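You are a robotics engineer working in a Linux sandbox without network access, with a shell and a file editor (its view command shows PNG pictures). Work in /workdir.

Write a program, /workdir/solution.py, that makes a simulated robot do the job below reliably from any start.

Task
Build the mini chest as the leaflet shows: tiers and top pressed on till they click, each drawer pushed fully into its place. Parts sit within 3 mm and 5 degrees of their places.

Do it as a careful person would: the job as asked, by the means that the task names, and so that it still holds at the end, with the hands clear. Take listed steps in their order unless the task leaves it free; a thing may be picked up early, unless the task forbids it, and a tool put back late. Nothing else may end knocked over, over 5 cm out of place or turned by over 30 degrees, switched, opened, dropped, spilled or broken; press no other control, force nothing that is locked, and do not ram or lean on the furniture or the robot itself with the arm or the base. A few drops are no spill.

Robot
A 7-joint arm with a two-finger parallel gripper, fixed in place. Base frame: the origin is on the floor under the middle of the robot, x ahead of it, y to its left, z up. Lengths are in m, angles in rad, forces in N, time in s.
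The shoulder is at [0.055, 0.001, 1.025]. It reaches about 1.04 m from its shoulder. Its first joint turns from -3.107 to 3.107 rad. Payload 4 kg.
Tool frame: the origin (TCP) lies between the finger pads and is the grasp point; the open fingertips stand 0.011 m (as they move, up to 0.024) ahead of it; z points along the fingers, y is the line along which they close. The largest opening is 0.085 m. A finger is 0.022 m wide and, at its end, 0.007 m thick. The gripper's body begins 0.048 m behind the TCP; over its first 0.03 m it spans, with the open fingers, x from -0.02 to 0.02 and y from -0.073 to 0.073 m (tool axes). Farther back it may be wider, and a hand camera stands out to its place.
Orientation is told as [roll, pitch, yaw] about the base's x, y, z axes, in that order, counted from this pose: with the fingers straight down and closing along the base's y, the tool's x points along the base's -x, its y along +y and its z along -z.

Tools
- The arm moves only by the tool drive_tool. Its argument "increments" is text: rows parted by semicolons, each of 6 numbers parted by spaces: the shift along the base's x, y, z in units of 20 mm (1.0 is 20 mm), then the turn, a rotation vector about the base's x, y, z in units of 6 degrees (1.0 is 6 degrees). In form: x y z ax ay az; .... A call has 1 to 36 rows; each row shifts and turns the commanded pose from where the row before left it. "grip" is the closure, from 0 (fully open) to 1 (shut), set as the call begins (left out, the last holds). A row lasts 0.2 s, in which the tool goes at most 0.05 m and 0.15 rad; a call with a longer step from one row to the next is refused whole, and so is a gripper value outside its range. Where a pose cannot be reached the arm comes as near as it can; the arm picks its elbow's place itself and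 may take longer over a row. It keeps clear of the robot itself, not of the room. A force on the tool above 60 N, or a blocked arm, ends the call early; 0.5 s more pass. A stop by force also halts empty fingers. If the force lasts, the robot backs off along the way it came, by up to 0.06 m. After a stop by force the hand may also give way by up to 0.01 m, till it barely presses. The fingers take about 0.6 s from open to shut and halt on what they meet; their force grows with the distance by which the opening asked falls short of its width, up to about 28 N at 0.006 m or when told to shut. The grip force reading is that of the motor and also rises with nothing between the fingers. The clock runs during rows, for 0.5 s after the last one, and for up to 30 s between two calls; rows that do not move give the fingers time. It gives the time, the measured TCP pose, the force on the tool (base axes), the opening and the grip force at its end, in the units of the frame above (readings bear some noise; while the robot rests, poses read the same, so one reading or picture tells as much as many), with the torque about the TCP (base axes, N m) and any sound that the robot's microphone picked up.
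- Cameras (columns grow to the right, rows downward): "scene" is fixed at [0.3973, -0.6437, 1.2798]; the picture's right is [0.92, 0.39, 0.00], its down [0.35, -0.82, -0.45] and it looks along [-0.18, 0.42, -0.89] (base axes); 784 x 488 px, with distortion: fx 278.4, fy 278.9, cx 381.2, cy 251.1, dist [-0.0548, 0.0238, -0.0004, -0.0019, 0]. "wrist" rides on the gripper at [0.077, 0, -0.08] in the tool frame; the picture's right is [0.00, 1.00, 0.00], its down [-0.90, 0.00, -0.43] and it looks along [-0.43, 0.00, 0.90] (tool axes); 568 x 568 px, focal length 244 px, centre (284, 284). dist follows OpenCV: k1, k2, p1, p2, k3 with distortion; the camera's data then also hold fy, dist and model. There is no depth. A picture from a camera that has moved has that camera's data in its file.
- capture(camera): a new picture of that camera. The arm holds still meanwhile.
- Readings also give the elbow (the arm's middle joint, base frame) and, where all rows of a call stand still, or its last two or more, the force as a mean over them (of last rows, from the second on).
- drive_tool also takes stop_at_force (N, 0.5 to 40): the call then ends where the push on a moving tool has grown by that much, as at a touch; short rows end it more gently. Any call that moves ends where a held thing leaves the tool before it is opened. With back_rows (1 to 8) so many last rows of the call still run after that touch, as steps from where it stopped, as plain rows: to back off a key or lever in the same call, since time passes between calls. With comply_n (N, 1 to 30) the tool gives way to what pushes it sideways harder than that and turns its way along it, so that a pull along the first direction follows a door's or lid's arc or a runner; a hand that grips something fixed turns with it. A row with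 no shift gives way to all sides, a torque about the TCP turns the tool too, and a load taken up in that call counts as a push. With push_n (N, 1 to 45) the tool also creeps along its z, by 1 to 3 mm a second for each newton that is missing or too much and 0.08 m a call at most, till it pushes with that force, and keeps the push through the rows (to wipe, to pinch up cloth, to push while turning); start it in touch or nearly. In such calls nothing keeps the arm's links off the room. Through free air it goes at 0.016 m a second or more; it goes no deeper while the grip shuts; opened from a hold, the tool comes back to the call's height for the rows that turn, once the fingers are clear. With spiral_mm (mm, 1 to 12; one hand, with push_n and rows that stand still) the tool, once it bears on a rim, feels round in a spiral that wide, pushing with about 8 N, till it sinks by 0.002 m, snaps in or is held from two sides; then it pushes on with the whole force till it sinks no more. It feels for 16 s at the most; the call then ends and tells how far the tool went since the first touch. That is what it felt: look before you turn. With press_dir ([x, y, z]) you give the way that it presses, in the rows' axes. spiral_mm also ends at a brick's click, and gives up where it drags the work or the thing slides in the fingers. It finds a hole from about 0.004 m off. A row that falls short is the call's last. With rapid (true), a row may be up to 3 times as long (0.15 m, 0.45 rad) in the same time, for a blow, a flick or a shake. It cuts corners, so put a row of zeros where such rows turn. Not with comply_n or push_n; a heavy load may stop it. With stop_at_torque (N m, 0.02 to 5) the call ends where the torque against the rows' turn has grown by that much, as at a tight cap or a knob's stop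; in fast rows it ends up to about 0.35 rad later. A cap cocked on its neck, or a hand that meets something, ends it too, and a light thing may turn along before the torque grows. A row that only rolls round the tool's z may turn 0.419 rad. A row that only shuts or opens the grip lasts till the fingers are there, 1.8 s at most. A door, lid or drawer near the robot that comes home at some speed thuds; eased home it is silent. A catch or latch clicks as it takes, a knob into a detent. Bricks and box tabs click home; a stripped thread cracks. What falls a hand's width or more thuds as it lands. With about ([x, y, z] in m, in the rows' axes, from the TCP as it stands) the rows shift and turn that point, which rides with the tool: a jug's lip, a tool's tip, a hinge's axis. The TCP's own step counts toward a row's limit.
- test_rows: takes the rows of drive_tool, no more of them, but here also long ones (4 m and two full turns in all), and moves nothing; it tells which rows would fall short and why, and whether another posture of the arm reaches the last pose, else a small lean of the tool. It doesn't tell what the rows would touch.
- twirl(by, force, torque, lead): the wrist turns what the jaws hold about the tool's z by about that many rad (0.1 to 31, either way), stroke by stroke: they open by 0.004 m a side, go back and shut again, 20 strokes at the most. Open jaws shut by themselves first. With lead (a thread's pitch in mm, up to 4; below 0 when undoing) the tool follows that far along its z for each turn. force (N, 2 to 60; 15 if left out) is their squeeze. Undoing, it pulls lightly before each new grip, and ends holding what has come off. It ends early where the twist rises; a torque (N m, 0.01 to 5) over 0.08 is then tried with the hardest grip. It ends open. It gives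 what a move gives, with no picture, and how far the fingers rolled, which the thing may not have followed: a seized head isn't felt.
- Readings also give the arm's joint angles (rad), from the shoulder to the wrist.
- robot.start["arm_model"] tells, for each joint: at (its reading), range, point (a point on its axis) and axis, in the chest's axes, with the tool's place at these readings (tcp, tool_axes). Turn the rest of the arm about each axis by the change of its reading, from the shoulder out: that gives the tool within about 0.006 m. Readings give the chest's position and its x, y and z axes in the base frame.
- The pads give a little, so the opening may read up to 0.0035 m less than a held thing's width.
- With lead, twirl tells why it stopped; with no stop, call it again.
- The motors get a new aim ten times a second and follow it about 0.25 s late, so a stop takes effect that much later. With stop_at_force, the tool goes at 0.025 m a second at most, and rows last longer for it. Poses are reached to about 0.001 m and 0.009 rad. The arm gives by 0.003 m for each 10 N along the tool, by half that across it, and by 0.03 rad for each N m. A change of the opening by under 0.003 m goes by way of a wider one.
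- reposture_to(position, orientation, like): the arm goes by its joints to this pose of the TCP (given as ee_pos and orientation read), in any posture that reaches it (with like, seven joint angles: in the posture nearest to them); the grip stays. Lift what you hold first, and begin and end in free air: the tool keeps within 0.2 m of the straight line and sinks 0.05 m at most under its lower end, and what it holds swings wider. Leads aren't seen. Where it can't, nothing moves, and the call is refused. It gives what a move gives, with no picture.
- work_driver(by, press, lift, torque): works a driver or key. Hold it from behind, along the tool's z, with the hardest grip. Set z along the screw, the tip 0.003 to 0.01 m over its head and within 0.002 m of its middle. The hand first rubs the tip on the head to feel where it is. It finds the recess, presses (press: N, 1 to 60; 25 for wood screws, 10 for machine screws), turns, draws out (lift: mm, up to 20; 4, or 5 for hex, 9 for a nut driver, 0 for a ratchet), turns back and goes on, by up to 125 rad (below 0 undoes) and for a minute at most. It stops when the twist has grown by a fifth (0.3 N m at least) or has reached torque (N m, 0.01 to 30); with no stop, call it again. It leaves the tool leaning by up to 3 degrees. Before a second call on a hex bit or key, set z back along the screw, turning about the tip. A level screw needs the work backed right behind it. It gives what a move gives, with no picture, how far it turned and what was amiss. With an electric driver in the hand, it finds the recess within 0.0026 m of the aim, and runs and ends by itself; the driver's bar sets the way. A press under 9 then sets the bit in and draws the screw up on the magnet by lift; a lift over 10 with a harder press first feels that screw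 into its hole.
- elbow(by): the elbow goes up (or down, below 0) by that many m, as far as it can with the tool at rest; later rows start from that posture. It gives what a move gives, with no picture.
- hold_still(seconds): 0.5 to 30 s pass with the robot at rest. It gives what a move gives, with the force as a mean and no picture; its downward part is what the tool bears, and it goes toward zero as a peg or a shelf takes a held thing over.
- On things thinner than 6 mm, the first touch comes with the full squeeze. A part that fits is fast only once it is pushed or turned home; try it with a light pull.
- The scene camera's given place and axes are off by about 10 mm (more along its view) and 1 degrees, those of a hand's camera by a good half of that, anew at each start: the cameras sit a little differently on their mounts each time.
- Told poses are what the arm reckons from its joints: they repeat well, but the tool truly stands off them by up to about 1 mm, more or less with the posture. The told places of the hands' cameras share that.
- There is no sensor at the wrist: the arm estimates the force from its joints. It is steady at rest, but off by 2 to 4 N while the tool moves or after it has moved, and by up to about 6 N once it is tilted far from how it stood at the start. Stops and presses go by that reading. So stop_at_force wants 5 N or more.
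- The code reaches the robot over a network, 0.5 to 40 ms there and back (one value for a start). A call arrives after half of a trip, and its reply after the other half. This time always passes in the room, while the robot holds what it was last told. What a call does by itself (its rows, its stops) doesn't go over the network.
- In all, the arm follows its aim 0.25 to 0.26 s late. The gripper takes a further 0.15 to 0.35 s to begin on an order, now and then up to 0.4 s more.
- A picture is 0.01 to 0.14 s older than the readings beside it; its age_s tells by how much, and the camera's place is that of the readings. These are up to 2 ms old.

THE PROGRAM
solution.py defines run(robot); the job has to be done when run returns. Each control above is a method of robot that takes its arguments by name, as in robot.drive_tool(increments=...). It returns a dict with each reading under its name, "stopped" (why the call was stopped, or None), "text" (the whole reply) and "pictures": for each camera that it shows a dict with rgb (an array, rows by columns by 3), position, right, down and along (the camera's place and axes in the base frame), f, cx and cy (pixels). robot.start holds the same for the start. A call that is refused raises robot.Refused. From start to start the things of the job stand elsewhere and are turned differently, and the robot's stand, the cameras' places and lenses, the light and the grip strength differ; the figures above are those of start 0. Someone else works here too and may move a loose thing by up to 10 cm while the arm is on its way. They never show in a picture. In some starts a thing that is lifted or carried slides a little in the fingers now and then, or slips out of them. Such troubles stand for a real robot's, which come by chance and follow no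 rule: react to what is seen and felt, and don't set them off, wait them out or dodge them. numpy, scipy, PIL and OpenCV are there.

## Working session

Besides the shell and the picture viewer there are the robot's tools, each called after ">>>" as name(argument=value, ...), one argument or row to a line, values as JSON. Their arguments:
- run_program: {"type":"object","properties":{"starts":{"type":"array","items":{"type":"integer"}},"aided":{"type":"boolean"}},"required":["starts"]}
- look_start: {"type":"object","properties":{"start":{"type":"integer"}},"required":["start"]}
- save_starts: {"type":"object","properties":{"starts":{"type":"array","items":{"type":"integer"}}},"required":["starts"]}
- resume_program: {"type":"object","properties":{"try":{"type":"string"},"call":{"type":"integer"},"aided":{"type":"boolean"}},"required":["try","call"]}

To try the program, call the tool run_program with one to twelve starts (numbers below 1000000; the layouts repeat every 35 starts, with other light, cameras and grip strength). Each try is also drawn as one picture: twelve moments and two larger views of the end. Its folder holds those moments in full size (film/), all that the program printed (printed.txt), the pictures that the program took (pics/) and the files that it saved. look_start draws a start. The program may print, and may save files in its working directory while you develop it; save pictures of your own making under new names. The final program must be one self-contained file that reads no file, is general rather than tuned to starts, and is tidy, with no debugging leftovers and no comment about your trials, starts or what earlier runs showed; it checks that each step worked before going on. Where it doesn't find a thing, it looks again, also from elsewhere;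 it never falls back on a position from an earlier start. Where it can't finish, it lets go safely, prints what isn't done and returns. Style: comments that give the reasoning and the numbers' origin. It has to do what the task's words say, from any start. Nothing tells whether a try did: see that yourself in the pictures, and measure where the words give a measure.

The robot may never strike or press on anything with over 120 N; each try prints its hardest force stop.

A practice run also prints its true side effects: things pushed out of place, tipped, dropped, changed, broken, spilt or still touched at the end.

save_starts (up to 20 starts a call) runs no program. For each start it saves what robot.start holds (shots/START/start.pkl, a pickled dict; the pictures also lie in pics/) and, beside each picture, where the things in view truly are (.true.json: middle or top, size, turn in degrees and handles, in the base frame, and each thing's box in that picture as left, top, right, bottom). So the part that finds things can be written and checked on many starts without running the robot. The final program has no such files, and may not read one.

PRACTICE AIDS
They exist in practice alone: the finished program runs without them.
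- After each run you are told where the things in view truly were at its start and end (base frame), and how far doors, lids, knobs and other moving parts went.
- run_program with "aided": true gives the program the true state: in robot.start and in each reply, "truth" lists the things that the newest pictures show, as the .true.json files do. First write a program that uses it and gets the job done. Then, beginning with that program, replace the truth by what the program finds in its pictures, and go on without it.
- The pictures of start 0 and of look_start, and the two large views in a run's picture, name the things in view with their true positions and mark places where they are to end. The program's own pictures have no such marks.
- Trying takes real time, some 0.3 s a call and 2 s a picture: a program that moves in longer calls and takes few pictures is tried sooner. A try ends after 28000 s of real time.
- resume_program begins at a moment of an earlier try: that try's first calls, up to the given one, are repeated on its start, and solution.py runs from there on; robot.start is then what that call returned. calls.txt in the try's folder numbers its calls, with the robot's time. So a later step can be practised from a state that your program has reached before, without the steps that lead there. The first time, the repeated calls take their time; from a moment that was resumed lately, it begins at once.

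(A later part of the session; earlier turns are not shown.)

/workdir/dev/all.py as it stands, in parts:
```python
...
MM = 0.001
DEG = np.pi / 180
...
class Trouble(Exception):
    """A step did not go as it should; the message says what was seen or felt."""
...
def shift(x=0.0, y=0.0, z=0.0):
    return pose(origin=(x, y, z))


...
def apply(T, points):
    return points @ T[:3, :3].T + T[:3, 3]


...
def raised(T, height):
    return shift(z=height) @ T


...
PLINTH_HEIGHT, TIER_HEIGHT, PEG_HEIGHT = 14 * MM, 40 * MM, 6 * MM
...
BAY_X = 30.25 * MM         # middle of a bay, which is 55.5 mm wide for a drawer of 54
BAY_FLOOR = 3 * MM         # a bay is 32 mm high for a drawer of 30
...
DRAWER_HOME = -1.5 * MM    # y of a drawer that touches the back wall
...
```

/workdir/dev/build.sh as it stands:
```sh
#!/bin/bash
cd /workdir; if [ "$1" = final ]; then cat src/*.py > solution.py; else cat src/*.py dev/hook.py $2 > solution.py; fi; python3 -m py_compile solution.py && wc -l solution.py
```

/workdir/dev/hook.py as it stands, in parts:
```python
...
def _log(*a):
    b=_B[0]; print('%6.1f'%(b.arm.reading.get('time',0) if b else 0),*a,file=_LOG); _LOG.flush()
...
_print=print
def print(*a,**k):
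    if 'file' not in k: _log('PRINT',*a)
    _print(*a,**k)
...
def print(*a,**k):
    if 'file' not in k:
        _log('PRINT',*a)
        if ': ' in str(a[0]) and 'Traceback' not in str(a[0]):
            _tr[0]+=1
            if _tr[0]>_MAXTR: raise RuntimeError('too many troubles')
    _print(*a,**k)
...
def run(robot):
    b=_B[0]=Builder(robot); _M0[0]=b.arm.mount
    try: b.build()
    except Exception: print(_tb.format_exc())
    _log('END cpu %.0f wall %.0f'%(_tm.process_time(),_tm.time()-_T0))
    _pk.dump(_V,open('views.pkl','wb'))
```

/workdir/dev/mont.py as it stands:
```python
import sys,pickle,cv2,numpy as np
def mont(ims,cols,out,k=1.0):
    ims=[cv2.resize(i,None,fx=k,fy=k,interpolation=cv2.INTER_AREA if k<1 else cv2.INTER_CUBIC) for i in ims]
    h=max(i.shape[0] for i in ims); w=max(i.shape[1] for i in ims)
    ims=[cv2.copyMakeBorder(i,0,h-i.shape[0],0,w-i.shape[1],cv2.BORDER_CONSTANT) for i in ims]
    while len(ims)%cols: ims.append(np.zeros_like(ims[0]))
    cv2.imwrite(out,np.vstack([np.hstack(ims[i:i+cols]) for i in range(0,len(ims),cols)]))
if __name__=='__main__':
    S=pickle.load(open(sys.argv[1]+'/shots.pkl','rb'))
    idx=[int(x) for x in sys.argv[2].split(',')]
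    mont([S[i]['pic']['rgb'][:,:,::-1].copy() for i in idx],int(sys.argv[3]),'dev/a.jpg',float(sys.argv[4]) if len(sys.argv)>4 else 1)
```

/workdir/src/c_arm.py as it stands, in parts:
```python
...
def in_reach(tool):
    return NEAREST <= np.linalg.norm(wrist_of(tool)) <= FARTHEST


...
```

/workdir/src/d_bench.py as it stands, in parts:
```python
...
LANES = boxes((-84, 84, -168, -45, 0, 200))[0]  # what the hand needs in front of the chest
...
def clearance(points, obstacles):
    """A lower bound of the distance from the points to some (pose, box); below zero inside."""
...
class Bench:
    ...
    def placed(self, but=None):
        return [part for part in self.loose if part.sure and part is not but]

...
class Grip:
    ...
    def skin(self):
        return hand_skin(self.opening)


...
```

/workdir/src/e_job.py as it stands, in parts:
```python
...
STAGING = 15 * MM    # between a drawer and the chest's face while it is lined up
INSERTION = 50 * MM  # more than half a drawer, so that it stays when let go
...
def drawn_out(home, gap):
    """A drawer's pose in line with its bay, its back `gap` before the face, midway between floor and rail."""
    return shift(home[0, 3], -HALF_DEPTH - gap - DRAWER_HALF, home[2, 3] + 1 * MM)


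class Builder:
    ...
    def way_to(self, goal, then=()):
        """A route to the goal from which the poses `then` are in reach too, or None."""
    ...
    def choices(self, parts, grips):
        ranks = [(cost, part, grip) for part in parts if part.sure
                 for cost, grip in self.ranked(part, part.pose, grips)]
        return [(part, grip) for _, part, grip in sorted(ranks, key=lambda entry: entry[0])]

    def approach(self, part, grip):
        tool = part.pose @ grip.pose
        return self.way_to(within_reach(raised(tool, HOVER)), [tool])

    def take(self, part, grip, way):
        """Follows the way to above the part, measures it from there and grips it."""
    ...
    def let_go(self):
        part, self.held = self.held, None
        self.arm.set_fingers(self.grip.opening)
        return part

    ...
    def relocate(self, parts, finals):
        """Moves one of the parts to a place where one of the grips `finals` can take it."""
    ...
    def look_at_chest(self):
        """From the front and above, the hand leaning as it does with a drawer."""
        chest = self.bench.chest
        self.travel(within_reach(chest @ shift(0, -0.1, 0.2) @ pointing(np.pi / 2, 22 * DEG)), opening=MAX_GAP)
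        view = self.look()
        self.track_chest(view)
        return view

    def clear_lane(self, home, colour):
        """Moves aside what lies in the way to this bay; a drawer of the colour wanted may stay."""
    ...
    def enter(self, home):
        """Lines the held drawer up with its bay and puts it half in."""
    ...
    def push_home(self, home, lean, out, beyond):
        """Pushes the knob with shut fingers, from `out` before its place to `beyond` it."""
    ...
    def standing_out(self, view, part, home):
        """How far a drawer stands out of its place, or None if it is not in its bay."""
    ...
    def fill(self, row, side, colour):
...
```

```bash
cd /workdir; cat src/e_job.py
```

```text
# ---------------------------------------------------------------------------
# The job
# ---------------------------------------------------------------------------

HOVER = 55 * MM      # above a grip: the fingertips clear the parts, and the camera sees them well
STAGING = 15 * MM    # between a drawer and the chest's face while it is lined up
INSERTION = 50 * MM  # more than half a drawer, so that it stays when let go
PRESS = 25           # N; clicks a tier home
TOUCH = 9            # N; the force reading drifts by up to 4 N while the arm moves


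def looking_at(point, heading, lean, distance, aside=0.0):
    """The tool pose that has the point in the middle of what the fingers leave of the picture."""
    return within_reach(shift(*point) @ pointing(heading, lean) @ shift(-77 * MM, aside, 80 * MM - distance))


def drawn_out(home, gap):
    """A drawer's pose in line with its bay, its back `gap` before the face, midway between floor and rail."""
    return shift(home[0, 3], -HALF_DEPTH - gap - DRAWER_HALF, home[2, 3] + 1 * MM)


class Builder:
    def __init__(self, robot):
        self.robot, self.arm = robot, Arm(robot)
        self.bench = None
        self.grips = {kind: grips_for(kind) for kind in ("tier", "top", "drawer")}
        self.held = self.grip = self.in_hand = None  # the part, the grip, the part's pose in tool axes

    # -- moving about --

    def way_to(self, goal, then=()):
        """A route to the goal from which the poses `then` are in reach too, or None."""
        body = hand_skin(MAX_GAP)
        if self.held:
            body = np.r_[self.grip.skin, apply(self.in_hand, skin(self.held.shape.bounds[None], 12 * MM))]
        for turn_by in self.arm.turns_to(goal):
            if self.bench:
                way = self.bench.route(self.arm.tool, goal, turn_by, body, bool(self.held))
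            else:
                way = [within_reach(T) for T in sweep(self.arm.tool, goal, turn_by)]
            if self.arm.can_follow(way, then):
                return way
        return None

    def travel(self, goal, then=(), opening=None):
        way = self.way_to(goal, then)
        if way is None:
            raise Trouble("the arm finds no way there")
        self.go(*way, opening=opening, rest=2)

    def go(self, *path, **options):
        """A move on which nothing should be met."""
        stopped = self.move(*path, **options)
        if stopped or self.arm.miss(path[-1]) > 8 * MM:
            raise Trouble(f"a move fell short ({stopped})")

    def move(self, *path, **options):
        stopped = self.arm.move(*path, **options)
        self.check_hold()
        return stopped

    def check_hold(self):
        # The pads give by up to 3.5 mm; shut on nothing, the fingers read zero.
        if self.held and self.arm.gap < max(self.grip.width - 6 * MM, 0.8 * MM):
            part, self.held = self.held, None
            part.pose = self.arm.tool @ self.in_hand
            raise Trouble(f"the {part} slipped out of the fingers")

    def look(self):
        view = self.arm.view()
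        self.bench.update(view)
        return view

    # -- finding things --

    def board_places(self):
        """Where to look for the plinth: the board as the scene camera sees it, then all around."""
        picture = self.robot.start["pictures"]["scene"]
        grid = level_grid(SHOULDER, 1.0, 0.01)
        blue = View(picture, camera_pose(picture)).plan("board", grid, TABLE_HEIGHT)
        blue *= np.abs(np.linalg.norm(grid - SHOULDER[:2], axis=2) - 0.6) < 0.3
        blue = cv2.GaussianBlur(blue.astype(np.float32), (0, 0), 14)
        x, y = grid[np.unravel_index(blue.argmax(), blue.shape)] - SHOULDER[:2]
        for bearing in np.arctan2(y, x) + np.array([0, 25, -25, 55, -55, 85, -85]) * DEG:
            yield bearing, np.r_[SHOULDER[:2] + 0.57 * np.array([np.cos(bearing), np.sin(bearing)]), TABLE_HEIGHT]

    def find_plinth(self):
        shape = PLINTH.joined(JIG)
        for bearing, point in self.board_places():
            try:
                self.travel(looking_at(point, bearing + np.pi, 0, 0.4), opening=MAX_GAP)
            except Trouble:
                continue
            view = self.arm.view()
            fits = [fit(view, shape, guess, spread(5, 5, 10, 1, 1, 5))
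                    for height in TABLE_HEIGHT + np.array([0, -0.03, 0.03])
                    for guess in footprints(view, PLINTH, "white", height, 5)]
            fits = [found for found in fits if found.quality > GOOD_FIT and found.visible > 0.8]
            if fits:
                plinth = max(fits, key=lambda found: found.quality).pose
                # Its front is the long side towards the robot.
                plinth = plinth if plinth[:2, 1] @ (plinth[:3, 3] - SHOULDER)[:2] > 0 else plinth @ HALF_TURN
                return view, level_at(plinth, plinth[2, 3])
        raise Trouble("the plinth is nowhere to be seen")

    def calibrate(self):
        """The camera is up to a centimetre off its told place; five views of the plinth tell where it is.

        They differ in heading, lean, distance and place in the picture, as otherwise an
        error of the mount could pass for one of the plinth.
        """
        self.bench = None
        first, plinth = self.find_plinth()
        self.bench = Bench(plinth)
        views = [first]
        for heading, lean, distance, aside in ((-70, 0, 0.19, 0.11), (0, -25, 0.22, 0),
                                               (70, 0, 0.19, -0.11), (150, 25, 0.2, 0)):
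            heading = bearing_of(plinth) + np.pi + heading * DEG
            self.travel(looking_at(plinth[:3, 3], heading, lean * DEG, distance, aside))
            views.append(self.arm.view())
        fits = [fit(view, PLINTH.joined(JIG), plinth, spread(8, 8, 8, 1.2, 1.2, 1.5)) for view in views]
        if min(found.quality for found in fits) < GOOD_FIT - 0.1:
            raise Trouble("the plinth does not show well enough to calibrate the camera")
        poses = [found.pose for found in fits]
        mount, plinth, miss = calibrate(views, poses, self.arm.mount, plinth)
        if miss > 0.5:
            raise Trouble("the views of the plinth do not agree")
        self.arm.mount, self.bench = mount, Bench(plinth)
        for view in views:
            self.bench.update(view)

    def look_down(self, x, y, height, heading=0.0):
        """A look at a point of the board, if the arm gets there."""
        jig = self.bench.jig
        goal = looking_at(apply(jig, np.array([x, y, 0])), heading_of(jig) - np.pi / 2 + heading, 0, height)
        way = self.way_to(goal)
        if way:
            self.go(*way, opening=MAX_GAP, rest=2)
            self.look()

    def survey(self):
        """Looks until all loose parts are known: where each was last, along the board, then from aside."""
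        lost = [part for part in self.bench.loose if not part.sure and part.pose is not None]
        looks = [(*apply(inverse(self.bench.jig), part.pose[:3, 3])[:2], 0.3) for part in lost]
        looks += [(x, -0.04, 0.33, np.pi / 2) for x in (0.32, 0.1, -0.14, -0.36)]
        looks += [(x, y, 0.27) for y, side in ((0.07, 1), (-0.15, -1)) for x in side * np.linspace(-0.4, 0.4, 4)]
        for look in looks:
            if all(part.sure for part in self.bench.loose):
                return
            self.look_down(*look)

    # -- taking and putting down --

    def ranked(self, part, T, grips):
        """Those of the grips that reach the part at pose T and leave room, as (cost, grip), best first."""
        obstacles, ranks = self.bench.obstacles(part), []
        for grip in grips:
            tool = T @ grip.pose
            if in_reach(tool):
                room = clearance(apply(tool, grip.skin), obstacles[2:])
                if room > 3 * MM and clearance(apply(tool, grip.skin), obstacles[:2]) > MM:
                    stretch = max(0, np.linalg.norm(wrist_of(raised(tool, HOVER))) - 0.68)
                    strain = max(0, abs(twist_of(tool)) - 150 * DEG)
                    ranks.append((abs(grip.lean) + 10 * stretch + strain + 50 * max(0, 10 * MM - room)
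                                  + 0.3 * (not grip.final) + 0.5 * grip.failures, grip))
        return sorted(ranks, key=lambda entry: entry[0])

    def choices(self, parts, grips):
        ranks = [(cost, part, grip) for part in parts if part.sure
                 for cost, grip in self.ranked(part, part.pose, grips)]
        return [(part, grip) for _, part, grip in sorted(ranks, key=lambda entry: entry[0])]

    def approach(self, part, grip):
        tool = part.pose @ grip.pose
        return self.way_to(within_reach(raised(tool, HOVER)), [tool])

    def take(self, part, grip, way):
        """Follows the way to above the part, measures it from there and grips it."""
        self.go(*way, opening=MAX_GAP, rest=2)
        expected, part.sharpness = part.pose, 0.0
        if self.look() is not part.seen_in or not part.sure:
            part.sure = False
            raise Trouble(f"the {part} is not where it was")
        if part.kind == "top" and expected[:3, 0] @ part.pose[:3, 0] < 0:
            part.pose = part.pose @ HALF_TURN
        moved = offset(expected, part.pose)
        if np.linalg.norm(moved[:3]) > 15 * MM or np.linalg.norm(moved[3:]) > 12 * DEG \
                or not self.ranked(part, part.pose, [grip]):
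            raise Trouble(f"the {part} lies otherwise than it seemed")
        tool = part.pose @ grip.pose
        self.go(raised(tool, 40 * MM), opening=grip.opening, rest=3)
        self.move(tool, stop_at_force=TOUCH)
        if self.arm.miss(tool) > 4 * MM:
            grip.failures += 1
            self.arm.move(raised(self.arm.tool, 40 * MM))
            raise Trouble(f"the fingers met something on the way to the {part}")
        self.arm.set_fingers(0)
        if not max(grip.width - 5 * MM, 0.8 * MM) < self.arm.gap < grip.width + 3 * MM:
            grip.failures += 1
            self.arm.set_fingers(grip.opening)
            self.arm.move(raised(self.arm.tool, 40 * MM))
            raise Trouble(f"the fingers did not close on the {part}")
        self.held, self.grip, self.in_hand = part, grip, inverse(self.arm.tool) @ part.pose
        part.sure = False

    def carrying(self, T):
        """The tool pose that has the held part at T."""
        return T @ inverse(self.in_hand)

    def measure_held(self, view):
        for scatter in (CLOSE, spread(8, 8, 8, 12, 12, 5)):
            found = fit(view, self.held.shape, view.tool @ self.in_hand, scatter)
            if found.quality > GOOD_FIT:
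                self.in_hand = inverse(view.tool) @ found.pose
                return
        raise Trouble(f"the {self.held} does not show in the fingers as it should")

    def let_go(self):
        part, self.held = self.held, None
        self.arm.set_fingers(self.grip.opening)
        return part

    def put_down(self, spot):
        self.travel(within_reach(self.carrying(raised(spot, 30 * MM))), [self.carrying(spot)])
        self.measure_held(self.arm.view())
        self.go(self.carrying(raised(spot, 15 * MM)))
        self.move(self.carrying(raised(spot, -0.5 * MM)), stop_at_force=6)
        part = self.let_go()
        part.pose, part.sure, part.sharpness = spot, True, 0.0
        self.go(within_reach(raised(self.arm.tool, 40 * MM)))

    def spot_for(self, part, grip, spots, finals):
        """The first of the spots where this grip can leave the part, and one of `finals` take it."""
        for spot in spots:
            if in_reach(spot @ grip.pose) and abs(twist_of(spot @ grip.pose)) < 165 * DEG:
                handy = [final for final in finals if in_reach(raised(spot @ final.pose, HOVER))
                         and abs(twist_of(spot @ final.pose)) < 165 * DEG]
                if (handy or not finals) and self.ranked(part, spot, [grip]) \
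                        and (not finals or any(self.ranked(part, spot, [final]) for final in handy)):
                    return spot
        return None

    def relocate(self, parts, finals):
        """Moves one of the parts to a place where one of the grips `finals` can take it."""
        spots = {}
        for part, grip in self.choices(parts, self.grips[parts[0].kind])[:25]:
            if part not in spots:
                spots[part] = self.bench.spots(part)
            spot = self.spot_for(part, grip, spots[part], finals)
            way = None if spot is None else self.approach(part, grip)
            if way:
                self.take(part, grip, way)
                self.put_down(spot)
                return
        raise Trouble(f"no grip reaches the {parts[0]}")

    def fetch(self, kind, colour, places):
        """Takes such a part with a grip that also reaches the poses `places` at the chest."""
        parts = [part for part in self.bench.loose if (part.kind, part.colour) == (kind, colour)]
        finals = [grip for grip in self.grips[kind] if grip.final and all(
            in_reach(T @ grip.pose) and clearance(apply(T @ grip.pose, grip.skin), self.bench.fixtures()) > 2 * MM
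            for T in places)]
        for _ in range(2):
            if not any(part.sure for part in parts):
                raise Trouble(f"no {colour} {kind} is to be seen")
            for part, grip in self.choices(parts, finals):
                tools = [T @ grip.pose for T in places]
                if not self.way_to(tools[0], tools[1:]):
                    finals.remove(grip) if grip in finals else None
                    continue
                way = self.approach(part, grip)
                if way:
                    return self.take(part, grip, way)
            self.relocate(parts, finals)
        raise Trouble(f"the {colour} {kind} cannot be taken so that it can be built in")

    # -- tiers and top --

    def measure_chest(self, view, scatter=spread(1.5, 1.2, 1.2, 0.15, 0.15, 0.4)):
        others = [(part.shape.solid, self.bench.chest @ home) for part, home in self.bench.drawers]
        others += [(JIG.solid, self.bench.jig), *self.bench.hiders()[1:]]
        if self.held:
            others.append((self.held.shape.solid, view.tool @ self.in_hand))
        return fit(view, self.bench.built, self.bench.chest, scatter, others)

    def track_chest(self, view):
        """The plinth has play in its jig, and the arm's own error differs with its posture."""
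        found = self.measure_chest(view)
        if found.quality > GOOD_FIT:
            self.bench.chest = found.pose

    def stack(self, kind, colour):
        bench = self.bench
        seat, hover = shift(z=bench.height), shift(z=bench.height + PEG_HEIGHT + 12 * MM)
        self.fetch(kind, colour, [bench.chest @ hover, bench.chest @ seat])
        for width in (3, 4, 6):
            self.travel(self.carrying(bench.chest @ hover), [self.carrying(bench.chest @ seat)])
            view = self.arm.view()
            self.measure_held(view)
            self.track_chest(view)
            for gap in (6 * MM, 1.5 * MM):
                self.move(self.carrying(raised(bench.chest @ seat, PEG_HEIGHT + gap)), step=10 * MM)
            # The holes leave the pegs less than a millimetre; the spiral finds them if they miss.
            self.arm.heard = ""
            self.move(self.arm.aim, push_n=PRESS, spiral_mm=width, press_dir=[0, 0, -1], rest=5)
            if "snap" in self.arm.heard:
                break
            self.move(raised(self.arm.tool, 25 * MM))
        else:
            raise Trouble(f"the {self.held} does not click on")
        part = self.let_go()
        bench.loose.remove(part)
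        bench.built = bench.built.joined(part.shape, seat[:3, 3])
        bench.height += TIER_HEIGHT
        if kind == "top" or "pop" in self.arm.heard:
            self.press_tight()
        self.arm.move(within_reach(raised(self.arm.tool, 45 * MM)))

    def press_tight(self):
        """Presses with open fingers astride the divider: that twists nothing, and all joints below click."""
        start = self.arm.aim
        self.arm.move(start, push_n=PRESS, press_dir=[0, 0, -1], rest=9)
        self.arm.heard = ""
        # The arm has given by about 15 mm under the press, so that much lifts nothing yet.
        self.arm.move(raised(self.arm.tool, 20 * MM), step=10 * MM)

    # -- drawers --

    def look_at_chest(self):
        """From the front and above, the hand leaning as it does with a drawer."""
        chest = self.bench.chest
        self.travel(within_reach(chest @ shift(0, -0.1, 0.2) @ pointing(np.pi / 2, 22 * DEG)), opening=MAX_GAP)
        view = self.look()
        self.track_chest(view)
        return view

    def clear_lane(self, home, colour):
        """Moves aside what lies in the way to this bay; a drawer of the colour wanted may stay."""
        lane = LANES * (0.6, 1, 1) + home[:3, 3] * (1, 0, 1) - (0, 0, 8 * MM)
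        while True:
            inside = [part for part in self.bench.placed() if clearance(
                apply(part.pose, skin(part.shape.bounds[None], 6 * MM)), [(self.bench.chest, lane)]) < 0]
            if not inside:
                return
            self.relocate(inside, [grip for grip in self.grips["drawer"] if grip.final and grip.lean > 20 * DEG])

    def enter(self, home):
        """Lines the held drawer up with its bay and puts it half in."""
        bench = self.bench
        def tool(gap, aside=np.eye(4)):
            return self.carrying(bench.chest @ aside @ drawn_out(home, gap))
        def back():
            return apply(self.in_hand, np.array([0, DRAWER_HALF, 15 * MM]))
        self.travel(raised(tool(STAGING), 30 * MM), [tool(STAGING), tool(-INSERTION)])
        self.go(tool(STAGING), stop_at_force=TOUCH)
        for x, z in ((0, 0), (0, 0), (0.8, 0), (-0.8, 0), (0, 0.8), (0, -0.8)):
            aside = shift(x * MM, 0, z * MM)
            view = self.arm.view()
            self.measure_held(view)
            self.track_chest(view)
            for gap in (9, 6, 3):
                self.move(tool(gap * MM, aside), step=10 * MM)
            self.move(tool(-6 * MM, aside), stop_at_force=6, step=2 * MM)
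            view = self.arm.view()
            self.measure_held(view)
            chest = self.measure_chest(view, spread(1, 2, 2, 3, 0.5, 1)).pose
            depth = apply(inverse(chest) @ view.tool, back())[1] + HALF_DEPTH
            if depth > 3 * MM:
                break
            self.move(self.arm.tool @ shift(*(self.arm.tool[:3, :3].T @ bench.chest[:3, 1]) * -(STAGING + 4 * MM)))
        else:
            raise Trouble(f"the {self.held} does not go into its bay")
        self.move(tool(-INSERTION, aside), stop_at_force=TOUCH, step=5 * MM)

    def push_home(self, home, lean, out, beyond):
        """Pushes the knob with shut fingers, from `out` before its place to `beyond` it."""
        def tool(y):
            # The fingers' leading edge meets the knob in its middle.
            return (self.bench.chest @ home @ shift(*KNOB) @ shift(y=y) @ pointing(np.pi / 2, lean)
                    @ shift(11 * MM, 0, -tip_ahead(0)))
        self.go(tool(-out - 8 * MM), step=15 * MM)
        self.arm.set_fingers(0)
        if not self.move(tool(-4 * MM), stop_at_force=TOUCH, step=5 * MM):
            self.move(tool(beyond), stop_at_force=6, step=1.5 * MM)
        self.move(tool(-20 * MM), step=15 * MM)

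    def standing_out(self, view, part, home):
        """How far a drawer stands out of its place, or None if it is not in its bay."""
        chest = self.bench.chest
        others = [(self.bench.built.solid, chest)]
        fits = [fit(view, part.shape, chest @ home @ shift(y=-out), spread(0.7, 4, 0.7, 0.5, 0.5, 0.5), others)
                for out in np.array([0, 10, 20, 30, 40]) * MM]
        found = max(fits, key=lambda found: found.quality)
        return -offset(chest @ home, found.pose)[1] if found.quality > GOOD_FIT else None

    def fill(self, row, side, colour):
        bench = self.bench
        home = shift(side * BAY_X, DRAWER_HOME, PLINTH_HEIGHT + row * TIER_HEIGHT + BAY_FLOOR)
        self.clear_lane(home, colour)
        self.fetch("drawer", colour, [bench.chest @ drawn_out(home, gap) for gap in (STAGING, -INSERTION)])
        self.enter(home)
        part = self.let_go()
        bench.loose.remove(part)
        bench.drawers.append((part, home))
        out = home[1, 3] - drawn_out(home, -INSERTION)[1, 3]
        self.push_home(home, self.grip.lean, out, 1.5 * MM)
        out = self.standing_out(self.look_at_chest(), part, home)
        print(f"{part} out", None if out is None else round(out / MM, 1))

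    # -- the whole --

    def recover(self):
        """Puts down what the hand holds and finds what is lost."""
        if self.held:
            self.held.pose = self.arm.tool @ self.in_hand
            spot = self.spot_for(self.held, self.grip, self.bench.spots(self.held), [])
            if spot is None:
                raise Trouble(f"there is no place to put the {self.held} down")
            self.put_down(spot)
        self.survey()

    def persist(self, name, step, *arguments):
        for _ in range(8):
            try:
                if self.bench and step != self.calibrate:
                    self.recover()
                step(*arguments)
                return True
            except (Trouble, self.robot.Refused) as trouble:
                print(f"{name}: {trouble}")
        return False

    def build(self):
        steps = [("finding the plinth", self.calibrate)]
        steps += [(f"{row[0]} tier", self.stack, "tier", row[0]) for row in LEAFLET]
        steps += [("top", self.stack, "top", "white"), ("look at the chest", self.look_at_chest)]
        steps += [(f"{('left', 'right')[side > 0]} drawer of row {row + 1}", self.fill, row, side, colour)
                  for row in range(3) for side, colour in zip((-1, 1), LEAFLET[row][1:])]
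        for done, step in enumerate(steps):
            if not self.persist(*step):
                print("Not done:", ", ".join(name for name, *_ in steps[done:]))
                return
        print("The chest is built.")


def run(robot):
    Builder(robot).build()
```

```bash
cd /workdir; ls runs/013_start4; grep -n -E "STEP|PRINT|END|TAKE|PUT|CAL" runs/013_start4/log.txt | cut -c1-200 | head -50
```

```text
calls.txt
film
film.png
log.txt
pics
printed.txt
solution.py
views.pkl
1:   0.0 STEP finding the plinth cpu 1 wall 1
54:  24.9 CAL (456.2 -477.2 727.8 | 0.0 0.0 -134.9) (1.9 4.6 -13.8 | -0.1 0.0 -0.1)
55:  24.9 STEP purple tier cpu 10 wall 48
110:  54.2 TAKE purple tier (92.9 -140.5 0.1 | -0.0 0.0 69.2) grip w 5 lean 0 final True
130:  77.9 STEP teal tier cpu 17 wall 124
132:  77.9 TAKE teal tier (-304.6 100.9 0.8 | 0.0 0.0 -100.7) grip w 4 lean -10 final False
140:  91.8 PUT teal tier (-300.0 28.0 0.0 | 0.0 0.0 180.0)
143:  93.7 PRINT teal tier: the teal tier slipped out of the fingers
157:  96.2 TAKE teal tier (-308.6 86.3 0.2 | -0.0 -0.0 -109.6) grip w 5 lean -10 final True
175: 120.5 STEP pink tier cpu 19 wall 188
178: 120.5 TAKE pink tier (172.0 14.9 0.3 | -0.1 0.0 0.1) grip w 5 lean 0 final True
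196: 145.4 STEP top cpu 20 wall 225
198: 145.4 TAKE white top (-159.3 15.6 0.4 | 0.2 -0.0 -90.1) grip w 5 lean 0 final True
207: 157.2 PUT white top (-150.0 6.0 0.0 | 0.0 0.0 -90.0)
217: 164.8 TAKE white top (-150.0 6.0 0.0 | 0.0 0.0 -90.0) grip w 5 lean 0 final True
224: 173.3 PUT white top (-150.0 6.0 0.0 | 0.0 0.0 -90.0)
233: 180.7 PRINT top: the white top cannot be taken so that it can be built in
235: 180.7 TAKE white top (-150.0 6.0 0.0 | 0.0 0.0 -90.0) grip w 5 lean 0 final True
242: 189.1 PUT white top (-150.0 6.0 0.0 | 0.0 0.0 -90.0)
252: 196.2 TAKE white top (-150.0 6.0 0.0 | 0.0 0.0 -90.0) grip w 5 lean 0 final True
259: 204.2 PUT white top (-150.0 6.0 0.0 | 0.0 0.0 -90.0)
268: 211.9 PRINT top: the white top cannot be taken so that it can be built in
270: 211.9 TAKE white top (-150.0 6.0 0.0 | 0.0 0.0 -90.0) grip w 5 lean 0 final True
277: 220.4 PUT white top (-150.0 6.0 0.0 | 0.0 0.0 -90.0)
287: 227.8 TAKE white top (-150.0 6.0 0.0 | 0.0 0.0 -90.0) grip w 5 lean 0 final True
294: 236.4 PUT white top (-150.0 6.0 0.0 | 0.0 0.0 -90.0)
303: 243.5 PRINT top: the white top cannot be taken so that it can be built in
305: 243.5 TAKE white top (-150.0 6.0 0.0 | 0.0 0.0 -90.0) grip w 5 lean 0 final True
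312: 252.0 PUT white top (-150.0 6.0 0.0 | 0.0 0.0 -90.0)
322: 259.3 TAKE white top (-150.0 6.0 0.0 | 0.0 0.0 -90.0) grip w 5 lean 0 final True
329: 267.5 PUT white top (-150.0 6.0 0.0 | 0.0 0.0 -90.0)
338: 274.8 PRINT top: the white top cannot be taken so that it can be built in
340: 274.8 TAKE white top (-150.0 6.0 0.0 | 0.0 0.0 -90.0) grip w 5 lean 0 final True
347: 283.3 PUT white top (-150.0 6.0 0.0 | 0.0 0.0 -90.0)
357: 290.4 TAKE white top (-150.0 6.0 0.0 | 0.0 0.0 -90.0) grip w 5 lean 0 final True
364: 298.6 PUT white top (-150.0 6.0 0.0 | 0.0 0.0 -90.0)
373: 306.2 PRINT top: the white top cannot be taken so that it can be built in
375: 306.2 TAKE white top (-150.0 6.0 0.0 | 0.0 0.0 -90.0) grip w 5 lean 0 final True
382: 314.9 PUT white top (-150.0 6.0 0.0 | 0.0 0.0 -90.0)
392: 322.1 TAKE white top (-150.0 6.0 0.0 | 0.0 0.0 -90.0) grip w 5 lean 0 final True
399: 330.1 PUT white top (-150.0 6.0 0.0 | 0.0 0.0 -90.0)
408: 337.2 PRINT top: the white top cannot be taken so that it can be built in
409: 337.2 PRINT Traceback (most recent call last):
439: 337.2 END cpu 31 wall 523
```

```bash
cd /workdir; cat dev/show.py dev/util.py
```

```text
# usage: show.py RUN i,j,k cols scale
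exec(open('/workdir/dev/util.py').read())
def load(run):
    V=pickle.load(open(run+'/views.pkl','rb')); F=sorted(glob.glob(run+'/pics/*_wrist.png'),key=lambda f:int(os.path.basename(f).split('_')[0]))[1:]
    def get(i):
        d=V[i]; pic=dict(d['pic'],rgb=cv2.imread(F[i])[:,:,::-1].copy()); return View(pic,d['camera'],d['tool'],d['gap'])
    return V,get
if __name__=='__main__':
    run=glob.glob('/workdir/runs/'+sys.argv[1]+'*')[0]; V,get=load(run); ims=[]; k=float(sys.argv[4]) if len(sys.argv)>4 else 1
    for i in map(int,sys.argv[2].split(',')):
        v=get(i); fits=V[i]['fits'] if len(sys.argv)<6 else []
        hid=lambda tag:[(s[0],T) for t,s,T,q in fits if t!=tag and t in('held','chest')]
        im=draw(v,[(Shape(*s),T,'%.2f'%q,hid(t)) for t,s,T,q in fits if q>.3],max(k,1),mask=False); cv2.putText(im,str(i),(5,25),0,.9,(0,0,255),2); ims.append(im)
    mont(ims,int(sys.argv[3]),'/workdir/dev/a.jpg',min(k,1))
import sys,pickle,json,time,glob,os
sys.path.insert(0,'/workdir/dev')
exec(compile(''.join(open(f).read() for f in sorted(glob.glob('/workdir/src/*.py'))),'/workdir/dev/all.py','exec'))
open('/workdir/dev/all.py','w').write(''.join(open(f).read() for f in sorted(glob.glob('/workdir/src/*.py'))))
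from mont import mont
def toolof(ee,o): return shift(*ee)@turn('xyz',o)@FINGERS_DOWN
def draw(view,items,k=2,mask=True,others=()):
    im=cv2.resize(view.picture['rgb'][:,:,::-1],None,fx=k,fy=k,interpolation=cv2.INTER_CUBIC)
    if mask:
        c,_=cv2.findContours(cv2.resize(view.covered,None,fx=k,fy=k),cv2.RETR_LIST,cv2.CHAIN_APPROX_NONE); cv2.drawContours(im,c,-1,(255,255,0),1)
    for shape,T,label,*o in items:
        e=Edges(view,shape,T,o[0] if o else (),3); f,w=e.nearest(1.)
        for u,q in zip(e.pixels,w): cv2.circle(im,tuple(((u*k+(k-1)/2)*16).astype(int)),14,(0,255,0) if q>.5 else (0,255,255) if q>.2 else (0,0,255),-1,cv2.LINE_AA,4)
        u=np.clip(view.pixels(T[None,:3,3])[0]*k,-1e4,1e4); cv2.putText(im,label,(int(u[0])-20,int(u[1])),0,.5,(255,0,0),2)
    return im
def truth(s):
    T={}
    for c in ('scene','wrist'):
        for i,x in enumerate(json.load(open(f'/workdir/shots/{s}/pics/000_{c}.true.json'))['things']): T[(x['name'],tuple(x['centre']))]=x
    return list(T.values())
```

```bash
cd /workdir; sed -n 108,197p runs/013_start4/log.txt | cut -c1-230; grep -h END runs/013*/log.txt
```

```text
  54.2   test True 1.0s
  54.2   test True 1.0s
  54.2 TAKE purple tier (92.9 -140.5 0.1 | -0.0 0.0 69.2) grip w 5 lean 0 final True
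  60.2   move 19 {'opening': 0.085, 'rest': 2} at [  91.  -139.9   93.2] err [-0.1 -0.1  0.1] F [ 0.6 -0.1  1.4] gap 0.0851 q7 -1.918 elb 1.336   3.1s
  60.2 view 10
  60.2     meas purple tier q 0.71 vis 0.92 fill 0.96 (92.7 -140.3 0.2 | 0.0 -0.0 69.3) 
  60.2     meas pink tier q 0.72 vis 0.69 fill 0.95 (172.0 14.9 0.3 | -0.1 0.0 0.1) 
  60.2     meas white drawer q 0.57 vis 0.46 fill 0.91 (242.9 -186.5 2.1 | -0.2 0.0 76.9) 
  60.2     meas white drawer q 0.54 vis 0.47 fill 0.91 (243.2 -186.4 0.5 | 0.1 -0.0 77.2) 
  62.6   move 1 {'opening': 0.018, 'rest': 3} at [  90.6 -140.2   78.3] err [-0.2 -0.6  0.1] F [ 1.5 -2.2  0.8] gap 0.0179 q7 -1.916 elb 1.329   1.9s
  64.9   move 1 {'stop_at_force': 9} at [  90.5 -139.9   38.3] err [-0.3 -0.3  0.1] F [-0.3  0.   0.9] gap 0.0179 q7 -1.958 elb 1.3081   2.9s
  66.6   move 1 {'opening': 0, 'rest': 3} at [  90.5 -139.9   38.4] err [-0.1 -0.1  0.2] F [-0.4  0.7  0.6] gap 0.0049 q7 -1.958 elb 1.3081   3.7s
  66.6   test True 0.2s
  70.6   move 14 {'opening': None, 'rest': 2} at [-0.3  2.7 70.1] err [ 0.   0.6 -0.1] F [ 0.8 -1.3  0.8] gap 0.0049 q7 -2.981 elb 1.2601   6.8s
  70.6 view 11
  70.6     held q 0.66 vis 0.67 (-0.1 -0.2 0.1 | 0.1 -0.2 0.1) in chest (-0.4 0.4 32.3 | -0.0 -0.2 0.0)
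  70.6     chest q 0.34 vis 0.33 (0.3 -0.3 -0.2 | 0.0 0.0 -0.4)
  71.7   move 1 {'step': 0.01} at [ 0.1  2.5 63.9] err [-0.   0.2  0.1] F [1.8 0.1 0.4] gap 0.0049 q7 -2.967 elb 1.2569   1.8s
  72.6   move 1 {'step': 0.01} at [ 0.4  2.4 59.6] err [0.2 0.2 0.3] F [ 2.3 -2.1  0.3] gap 0.0049 q7 -2.946 elb 1.2541   1.4s
  75.0   move 1 {'push_n': 25, 'spiral_mm': 3, 'press_dir': [0, 0, -1], 'rest': 5} at [ 0.4  2.8 52.3] err [ 0.2  0.4 -7.2] F [ 1.2 -1.6  2.8] gap 0.0049 q7 -2.941 elb 1.251 SNAP stopped in row 6: it sank and bears again, or is he
  76.8   move 1 {'opening': 0.018, 'rest': 3} at [ 0.4  2.8 52.3] err [0. 0. 0.] F [ 0.5 -1.1  2.1] gap 0.0179 q7 -2.941 elb 1.251   2.3s
  77.9   move 1 {} at [-0.1  2.9 96.7] err [-0.5  0.1 -0.6] F [ 1.8 -2.3  0.9] gap 0.0179 q7 -2.943 elb 1.27   2.0s
  77.9 STEP teal tier cpu 17 wall 124
  77.9   test True 0.5s
  77.9 TAKE teal tier (-304.6 100.9 0.8 | 0.0 0.0 -100.7) grip w 4 lean -10 final False
  85.7   move 28 {'opening': 0.085, 'rest': 2} at [-269.3   59.7   94.4] err [-0.6  0.3  1.1] F [1.6 0.3 1.9] gap 0.0851 q7 -0.714 elb 1.2241   6.5s
  85.7 view 12
  85.7     meas teal tier q 0.84 vis 0.90 fill 0.92 (-304.5 100.4 0.3 | 0.0 -0.0 -100.8) 
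  85.7     meas white top q 0.85 vis 0.58 fill 0.96 (-159.4 15.0 0.5 | 0.2 0.0 -90.1) 
  87.8   move 1 {'opening': 0.017, 'rest': 3} at [-268.6   59.2   78.3] err [0.  0.4 0.4] F [ 2.4 -1.7  0.7] gap 0.0171 q7 -0.728 elb 1.2199   1.7s
  90.1   move 1 {'stop_at_force': 9} at [-269.3   58.6   38.1] err [-0.6 -0.2  0.2] F [ 2.  -0.8  1.9] gap 0.0171 q7 -0.759 elb 1.2   2.5s
  91.8   move 1 {'opening': 0, 'rest': 3} at [-269.2   59.1   38.4] err [-0.2  0.4  0.4] F [0.9 0.2 0.2] gap 0.0042 q7 -0.75 elb 1.1989   3.4s
  91.8 PUT teal tier (-300.0 28.0 0.0 | 0.0 0.0 180.0)
  91.8   test True 1.1s
  93.7   move 15 {'opening': None, 'rest': 2} at [-269.2   49.4  179.6] err [ 64.8  63.8 111.6] F [2.5 0.2 2.6] gap 0.0 q7 -0.737 elb 1.258  stopped in row 7: the held thing left the tool; the commanded pose is  2.8s
  93.7 PRINT teal tier: the teal tier slipped out of the fingers
  93.7   test True 0.2s
  96.2   move 8 {'opening': 0.085, 'rest': 2} at [-301.6   13.9  217.5] err [ 0.4  0.3 -2.5] F [ 0.9 -1.1  1.8] gap 0.0851 q7 -0.464 elb 1.232   2.7s
  96.2 view 13
  96.2     meas white top q 0.83 vis 1.00 fill 0.95 (-159.3 15.6 0.4 | 0.2 -0.0 -90.1) 
  96.2     meas yellow drawer q 0.59 vis 0.96 fill 0.87 (-361.9 -170.8 0.1 | -0.0 0.0 9.3) 
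  96.2     meas yellow drawer q 0.61 vis 0.95 fill 0.87 (-362.0 -170.3 0.1 | 0.0 0.0 9.4) 
  96.2     meas orange drawer q 0.39 vis 1.00 fill 0.78 (-329.5 -80.0 -0.0 | -0.0 0.0 89.9) 
  96.2     meas orange drawer q 0.48 vis 1.00 fill 0.82 (-328.8 -84.5 -11.4 | -0.5 -1.5 90.0) 
  96.2     meas teal tier q 0.89 vis 1.00 fill 0.96 (-308.6 86.3 0.2 | -0.0 -0.0 -109.6) search
  96.2     meas teal tier q 0.15 vis 0.98 fill 0.49 (-291.1 138.0 0.4 | -1.5 -0.9 -109.6) search
  96.2     meas teal tier q 0.20 vis 1.00 fill 0.62 (-328.9 29.3 0.2 | -0.0 0.1 -109.5) search
  96.2   test True 1.5s
  96.2   test True 1.1s
  96.2 TAKE teal tier (-308.6 86.3 0.2 | -0.0 -0.0 -109.6) grip w 5 lean -10 final True
 101.5   move 15 {'opening': 0.085, 'rest': 2} at [-301.5   81.3   94. ] err [ 0.7 -0.6  1.2] F [-1.1 -0.9  0.6] gap 0.0851 q7 0.82 elb 1.153   3.4s
 101.5 view 14
 101.5     meas teal tier q 0.71 vis 0.92 fill 0.96 (-308.7 86.3 0.6 | 0.2 0.0 -109.6) 
 101.5     meas orange drawer q 0.73 vis 0.58 fill 0.93 (-329.7 -80.2 0.2 | -0.0 0.1 90.0) 
 103.6   move 1 {'opening': 0.018, 'rest': 3} at [-302.4   84.3   78.5] err [0.6 0.1 0.4] F [1.8 0.1 1.4] gap 0.0175 q7 0.836 elb 1.1399   1.8s
 105.9   move 1 {'stop_at_force': 9} at [-302.9   83.5   37.5] err [ 0.1 -0.7 -0.6] F [-0.5 -0.2  1.4] gap 0.0175 q7 0.833 elb 1.1239   3.1s
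 107.6   move 1 {'opening': 0, 'rest': 3} at [-303.    83.7   38.6] err [-0.1 -0.2  0.8] F [-0.5  0.8  0.1] gap 0.0049 q7 0.833 elb 1.1241   3.2s
 107.6   test True 0.3s
 113.2   move 20 {'opening': None, 'rest': 2} at [ -0.2   6.5 109.7] err [-0.7  0.3 -0.3] F [ 1.8 -0.8 -1. ] gap 0.0049 q7 2.897 elb 1.16   8.0s
 113.2 view 15
 113.2     held q 0.71 vis 0.68 (0.0 -0.2 -0.8 | -0.4 -0.3 0.0) in chest (-0.0 0.2 71.3 | -0.4 -0.5 0.1)
 113.2     chest q 0.51 vis 0.51 (0.2 -0.1 -0.7 | -0.0 0.0 -0.2)
 114.3   move 1 {'step': 0.01} at [  0.    5.9 103.8] err [-0.4 -0.1  0.1] F [ 0.5 -0.5 -0.7] gap 0.0049 q7 2.883 elb 1.159   1.6s
 115.2   move 1 {'step': 0.01} at [-0.1  6.2 99.3] err [-0.6  0.2  0.1] F [0.4 0.8 1.9] gap 0.0049 q7 2.882 elb 1.157   1.5s
 117.7   move 1 {'push_n': 25, 'spiral_mm': 3, 'press_dir': [0, 0, -1], 'rest': 5} at [ 0.7  6.3 92.8] err [ 0.5  0.2 -6.5] F [ 0.1 -1.3  1.1] gap 0.0049 q7 2.889 elb 1.154 SNAP stopped in row 6: it sank and bears again, or is hel
 119.4   move 1 {'opening': 0.018, 'rest': 3} at [ 0.7  6.3 92.8] err [0. 0. 0.] F [ 0.5 -0.5  1.2] gap 0.0179 q7 2.889 elb 1.154   1.7s
 120.5   move 1 {} at [  0.7   7.  137.5] err [ 0.   0.7 -0.3] F [ 1.5 -1.6 -1.1] gap 0.0179 q7 2.92 elb 1.1737   1.9s
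 120.5 STEP pink tier cpu 19 wall 188
 120.5   test True 0.3s
 120.5   test True 0.2s
 120.5 TAKE pink tier (172.0 14.9 0.3 | -0.1 0.0 0.1) grip w 5 lean 0 final True
 127.5   move 30 {'opening': 0.085, 'rest': 2} at [171.5  16.2  92.8] err [-0.5 -0.7 -0.4] F [-0.1 -0.6  0.4] gap 0.0847 q7 0.145 elb 1.201   5.0s
 127.5 view 16
 127.5     meas pink tier q 0.90 vis 0.92 fill 0.96 (172.3 14.2 0.5 | -0.1 -0.1 -0.0) 
 127.5     meas yellow drawer q 0.76 vis 0.74 fill 0.94 (364.3 6.9 0.1 | 0.1 -0.0 -154.9) 
 129.7   move 1 {'opening': 0.018, 'rest': 3} at [172.4  16.   78.4] err [ 0.1 -0.3  0. ] F [ 0.6 -0.6  0. ] gap 0.0182 q7 0.14 elb 1.197   1.5s
 132.0   move 1 {'stop_at_force': 9} at [171.8  15.3  38.5] err [-0.4 -1.   0.1] F [ 0.8 -0.8  2.2] gap 0.0182 q7 0.129 elb 1.18   1.9s
 133.7   move 1 {'opening': 0, 'rest': 3} at [171.8  15.3  38.6] err [-0.2 -0.5  0.2] F [1.  0.3 2. ] gap 0.0049 q7 0.131 elb 1.18   2.9s
 133.7   test True 0.4s
 138.1   move 15 {'opening': None, 'rest': 2} at [ -0.6   1.8 149. ] err [-0.4  0.9 -0.5] F [ 1.5 -0.6  1.8] gap 0.0049 q7 -0.168 elb 1.2712   7.4s
 138.1 view 17
 138.1     held q 0.86 vis 0.47 (0.0 -0.1 -5.4 | -1.2 0.0 0.2) in chest (-0.8 -0.2 106.3 | -1.1 -0.0 0.2)
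 138.1     chest q 0.59 vis 0.44 (0.8 0.0 0.5 | 0.1 -0.0 -0.3)
 139.2   move 1 {'step': 0.01} at [  0.9   1.5 150.6] err [0.1 0.4 0.7] F [-0.6 -1.1 -0.3] gap 0.0049 q7 -0.183 elb 1.2769   1.7s
 140.1   move 1 {'step': 0.01} at [  0.6   1.2 145.6] err [-0.1  0.1  0.2] F [ 2.  -1.2  1.6] gap 0.0049 q7 -0.175 elb 1.276   1.5s
 142.6   move 1 {'push_n': 25, 'spiral_mm': 3, 'press_dir': [0, 0, -1], 'rest': 5} at [  0.5   1.6 138.2] err [-0.2  0.5 -7.3] F [ 1.6 -1.5  3.7] gap 0.0049 q7 -0.176 elb 1.2729 SNAP stopped in row 6: it sank and bears again, or i
 144.3   move 1 {'opening': 0.018, 'rest': 3} at [  0.5   1.6 138.1] err [ 0.   0.  -0.1] F [ 1.  -0.9  2.8] gap 0.0179 q7 -0.176 elb 1.2729   2.6s
 145.4   move 1 {} at [  0.1   2.  182.8] err [-0.4  0.4 -0.3] F [ 2.  -2.4 -0.9] gap 0.0179 q7 -0.15 elb 1.2881   1.2s
 145.4 STEP top cpu 20 wall 225
 145.4   test True 1.0s
 343.3 END cpu 30 wall 526
 385.6 END cpu 35 wall 624
 380.0 END cpu 35 wall 596
 337.2 END cpu 31 wall 523
```

View /workdir/runs/013_start4/film.png

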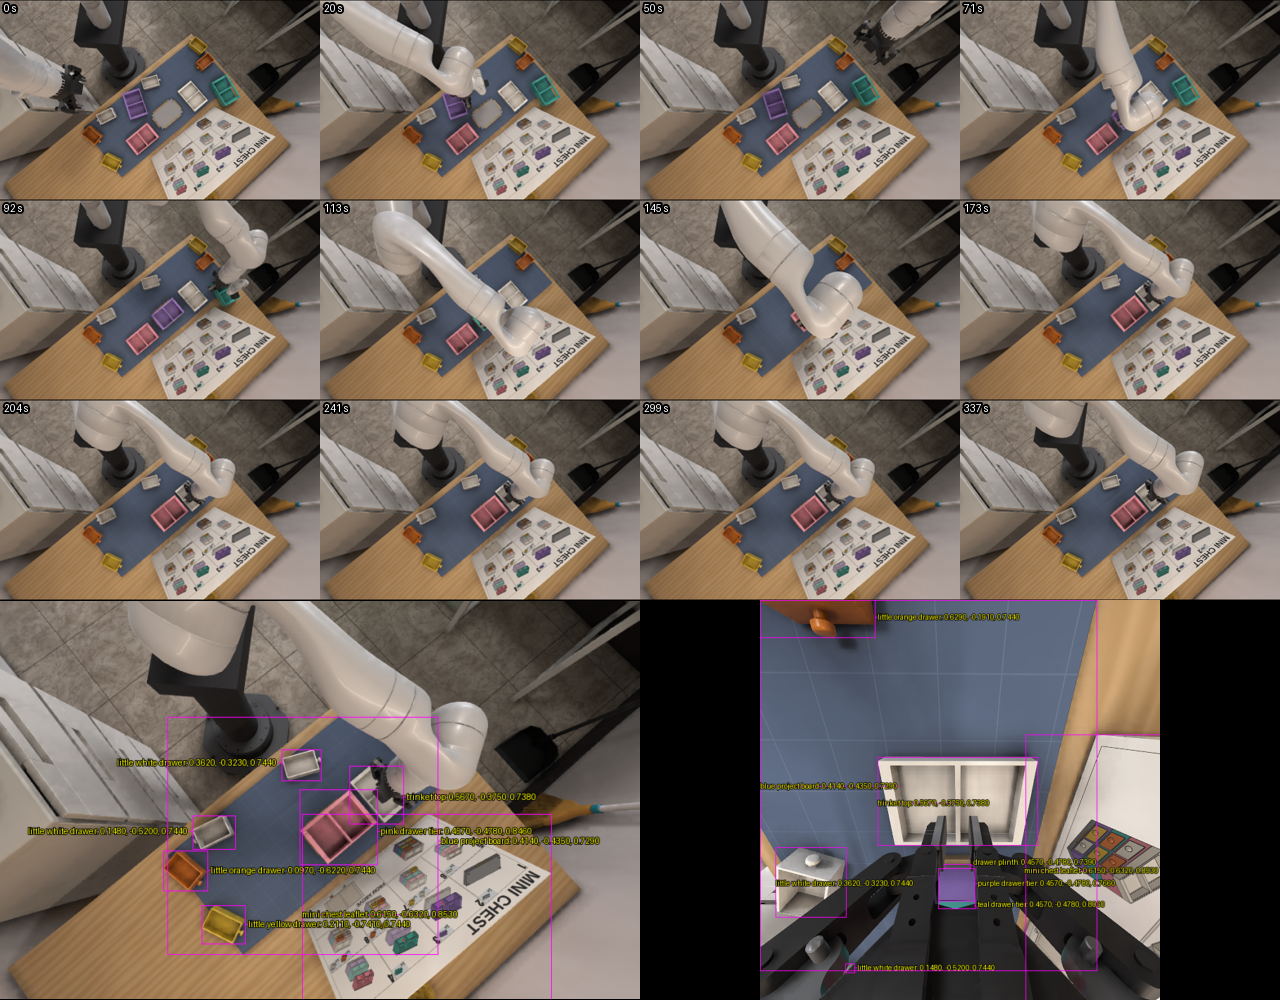

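```bash
cd /workdir; python3 - <<'EOF'
import re
p='src/e_job.py'; s=open(p).read()
old=s[s.index("    def fetch(self"):s.index("    # -- tiers and top --")]
new='''    def final_grips(self, kind, places):
        """The grips that can hold such a part at all the poses `places` at the chest."""
        fixtures = self.bench.fixtures()
        return [grip for grip in self.grips[kind] if grip.final and all(
            in_reach(T @ grip.pose) and clearance(apply(T @ grip.pose, grip.skin), fixtures) > 2 * MM for T in places)]

    def fetch(self, kind, colour, places):
        """Takes such a part with a grip that also serves at the poses `places`."""
        parts = [part for part in self.bench.loose if (part.kind, part.colour) == (kind, colour)]
        finals = self.final_grips(kind, places)
        for _ in range(3):
            if not any(part.sure for part in parts):
                raise Trouble(f"no {colour} {kind} is to be seen")
            for part, grip in self.choices(parts, finals):
                if grip not in finals:
                    continue
                if not self.way_to(places[0] @ grip.pose, [T @ grip.pose for T in places[1:]]):
                    finals.remove(grip)
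                    continue
                way = self.approach(part, grip)
                if way:
                    return self.take(part, grip, way)
            if not finals:
                break
            self.relocate(parts, finals)
        raise Trouble(f"the {colour} {kind} cannot be taken so that it can be built in")

'''
s=s.replace(old,new)
s=s.replace("self.fetch(kind, colour, [bench.chest @ hover, bench.chest @ seat])","self.fetch(kind, colour, [bench.chest @ hover, raised(bench.chest @ seat, PEG_HEIGHT)])")
old=s[s.index("    def clear_lane(self"):s.index("    def enter(self")]
new='''    def clear_lane(self, home):
        """Moves aside the loose parts that lie in the way to this bay."""
        lane = LANES * (0.6, 1, 1) + home[:3, 3] * (1, 0, 1) - (0, 0, 8 * MM)
        for _ in range(len(self.bench.loose) + 1):
            inside = [part for part in self.bench.placed() if clearance(
                apply(part.pose, skin(part.shape.bounds[None], 6 * MM)), [(self.bench.chest, lane)]) < 0]
            if not inside:
                return
            self.relocate(inside, [grip for grip in self.grips["drawer"] if grip.final and grip.lean > 20 * DEG])
        raise Trouble("the way to the bay stays blocked")

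'''
s=s.replace(old,new)
old=s[s.index("    def fill(self"):s.index("    # -- the whole --")]
new='''    def fill(self, row, side, colour):
        bench = self.bench
        home = shift(side * BAY_X, DRAWER_HOME, PLINTH_HEIGHT + row * TIER_HEIGHT + BAY_FLOOR)
        if not any(np.allclose(home, place) for _, place in bench.drawers):
            self.clear_lane(home)
            self.fetch("drawer", colour, [bench.chest @ drawn_out(home, gap) for gap in (STAGING, -INSERTION)])
            self.enter(home)
            part = self.let_go()
            bench.loose.remove(part)
            bench.drawers.append((part, home))
            self.push_home(home, self.grip.lean, home[1, 3] - drawn_out(home, -INSERTION)[1, 3], 1.5 * MM)
        part = bench.drawers[-1][0]
        out = self.standing_out(self.look_at_chest(), part, home)
        print(f"{part} out", None if out is None else round(out / MM, 1))

'''
s=s.replace(old,new)
open(p,'w').write(s)
p='dev/hook.py'; s=open(p).read()
s=s.replace("    except Exception: print(_tb.format_exc())","    except Exception as e: _log(_tb.format_exc()); _print('EXC',repr(e))")
open(p,'w').write(s)
EOF
dev/build.sh dev
```

```text
1451 solution.py
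```

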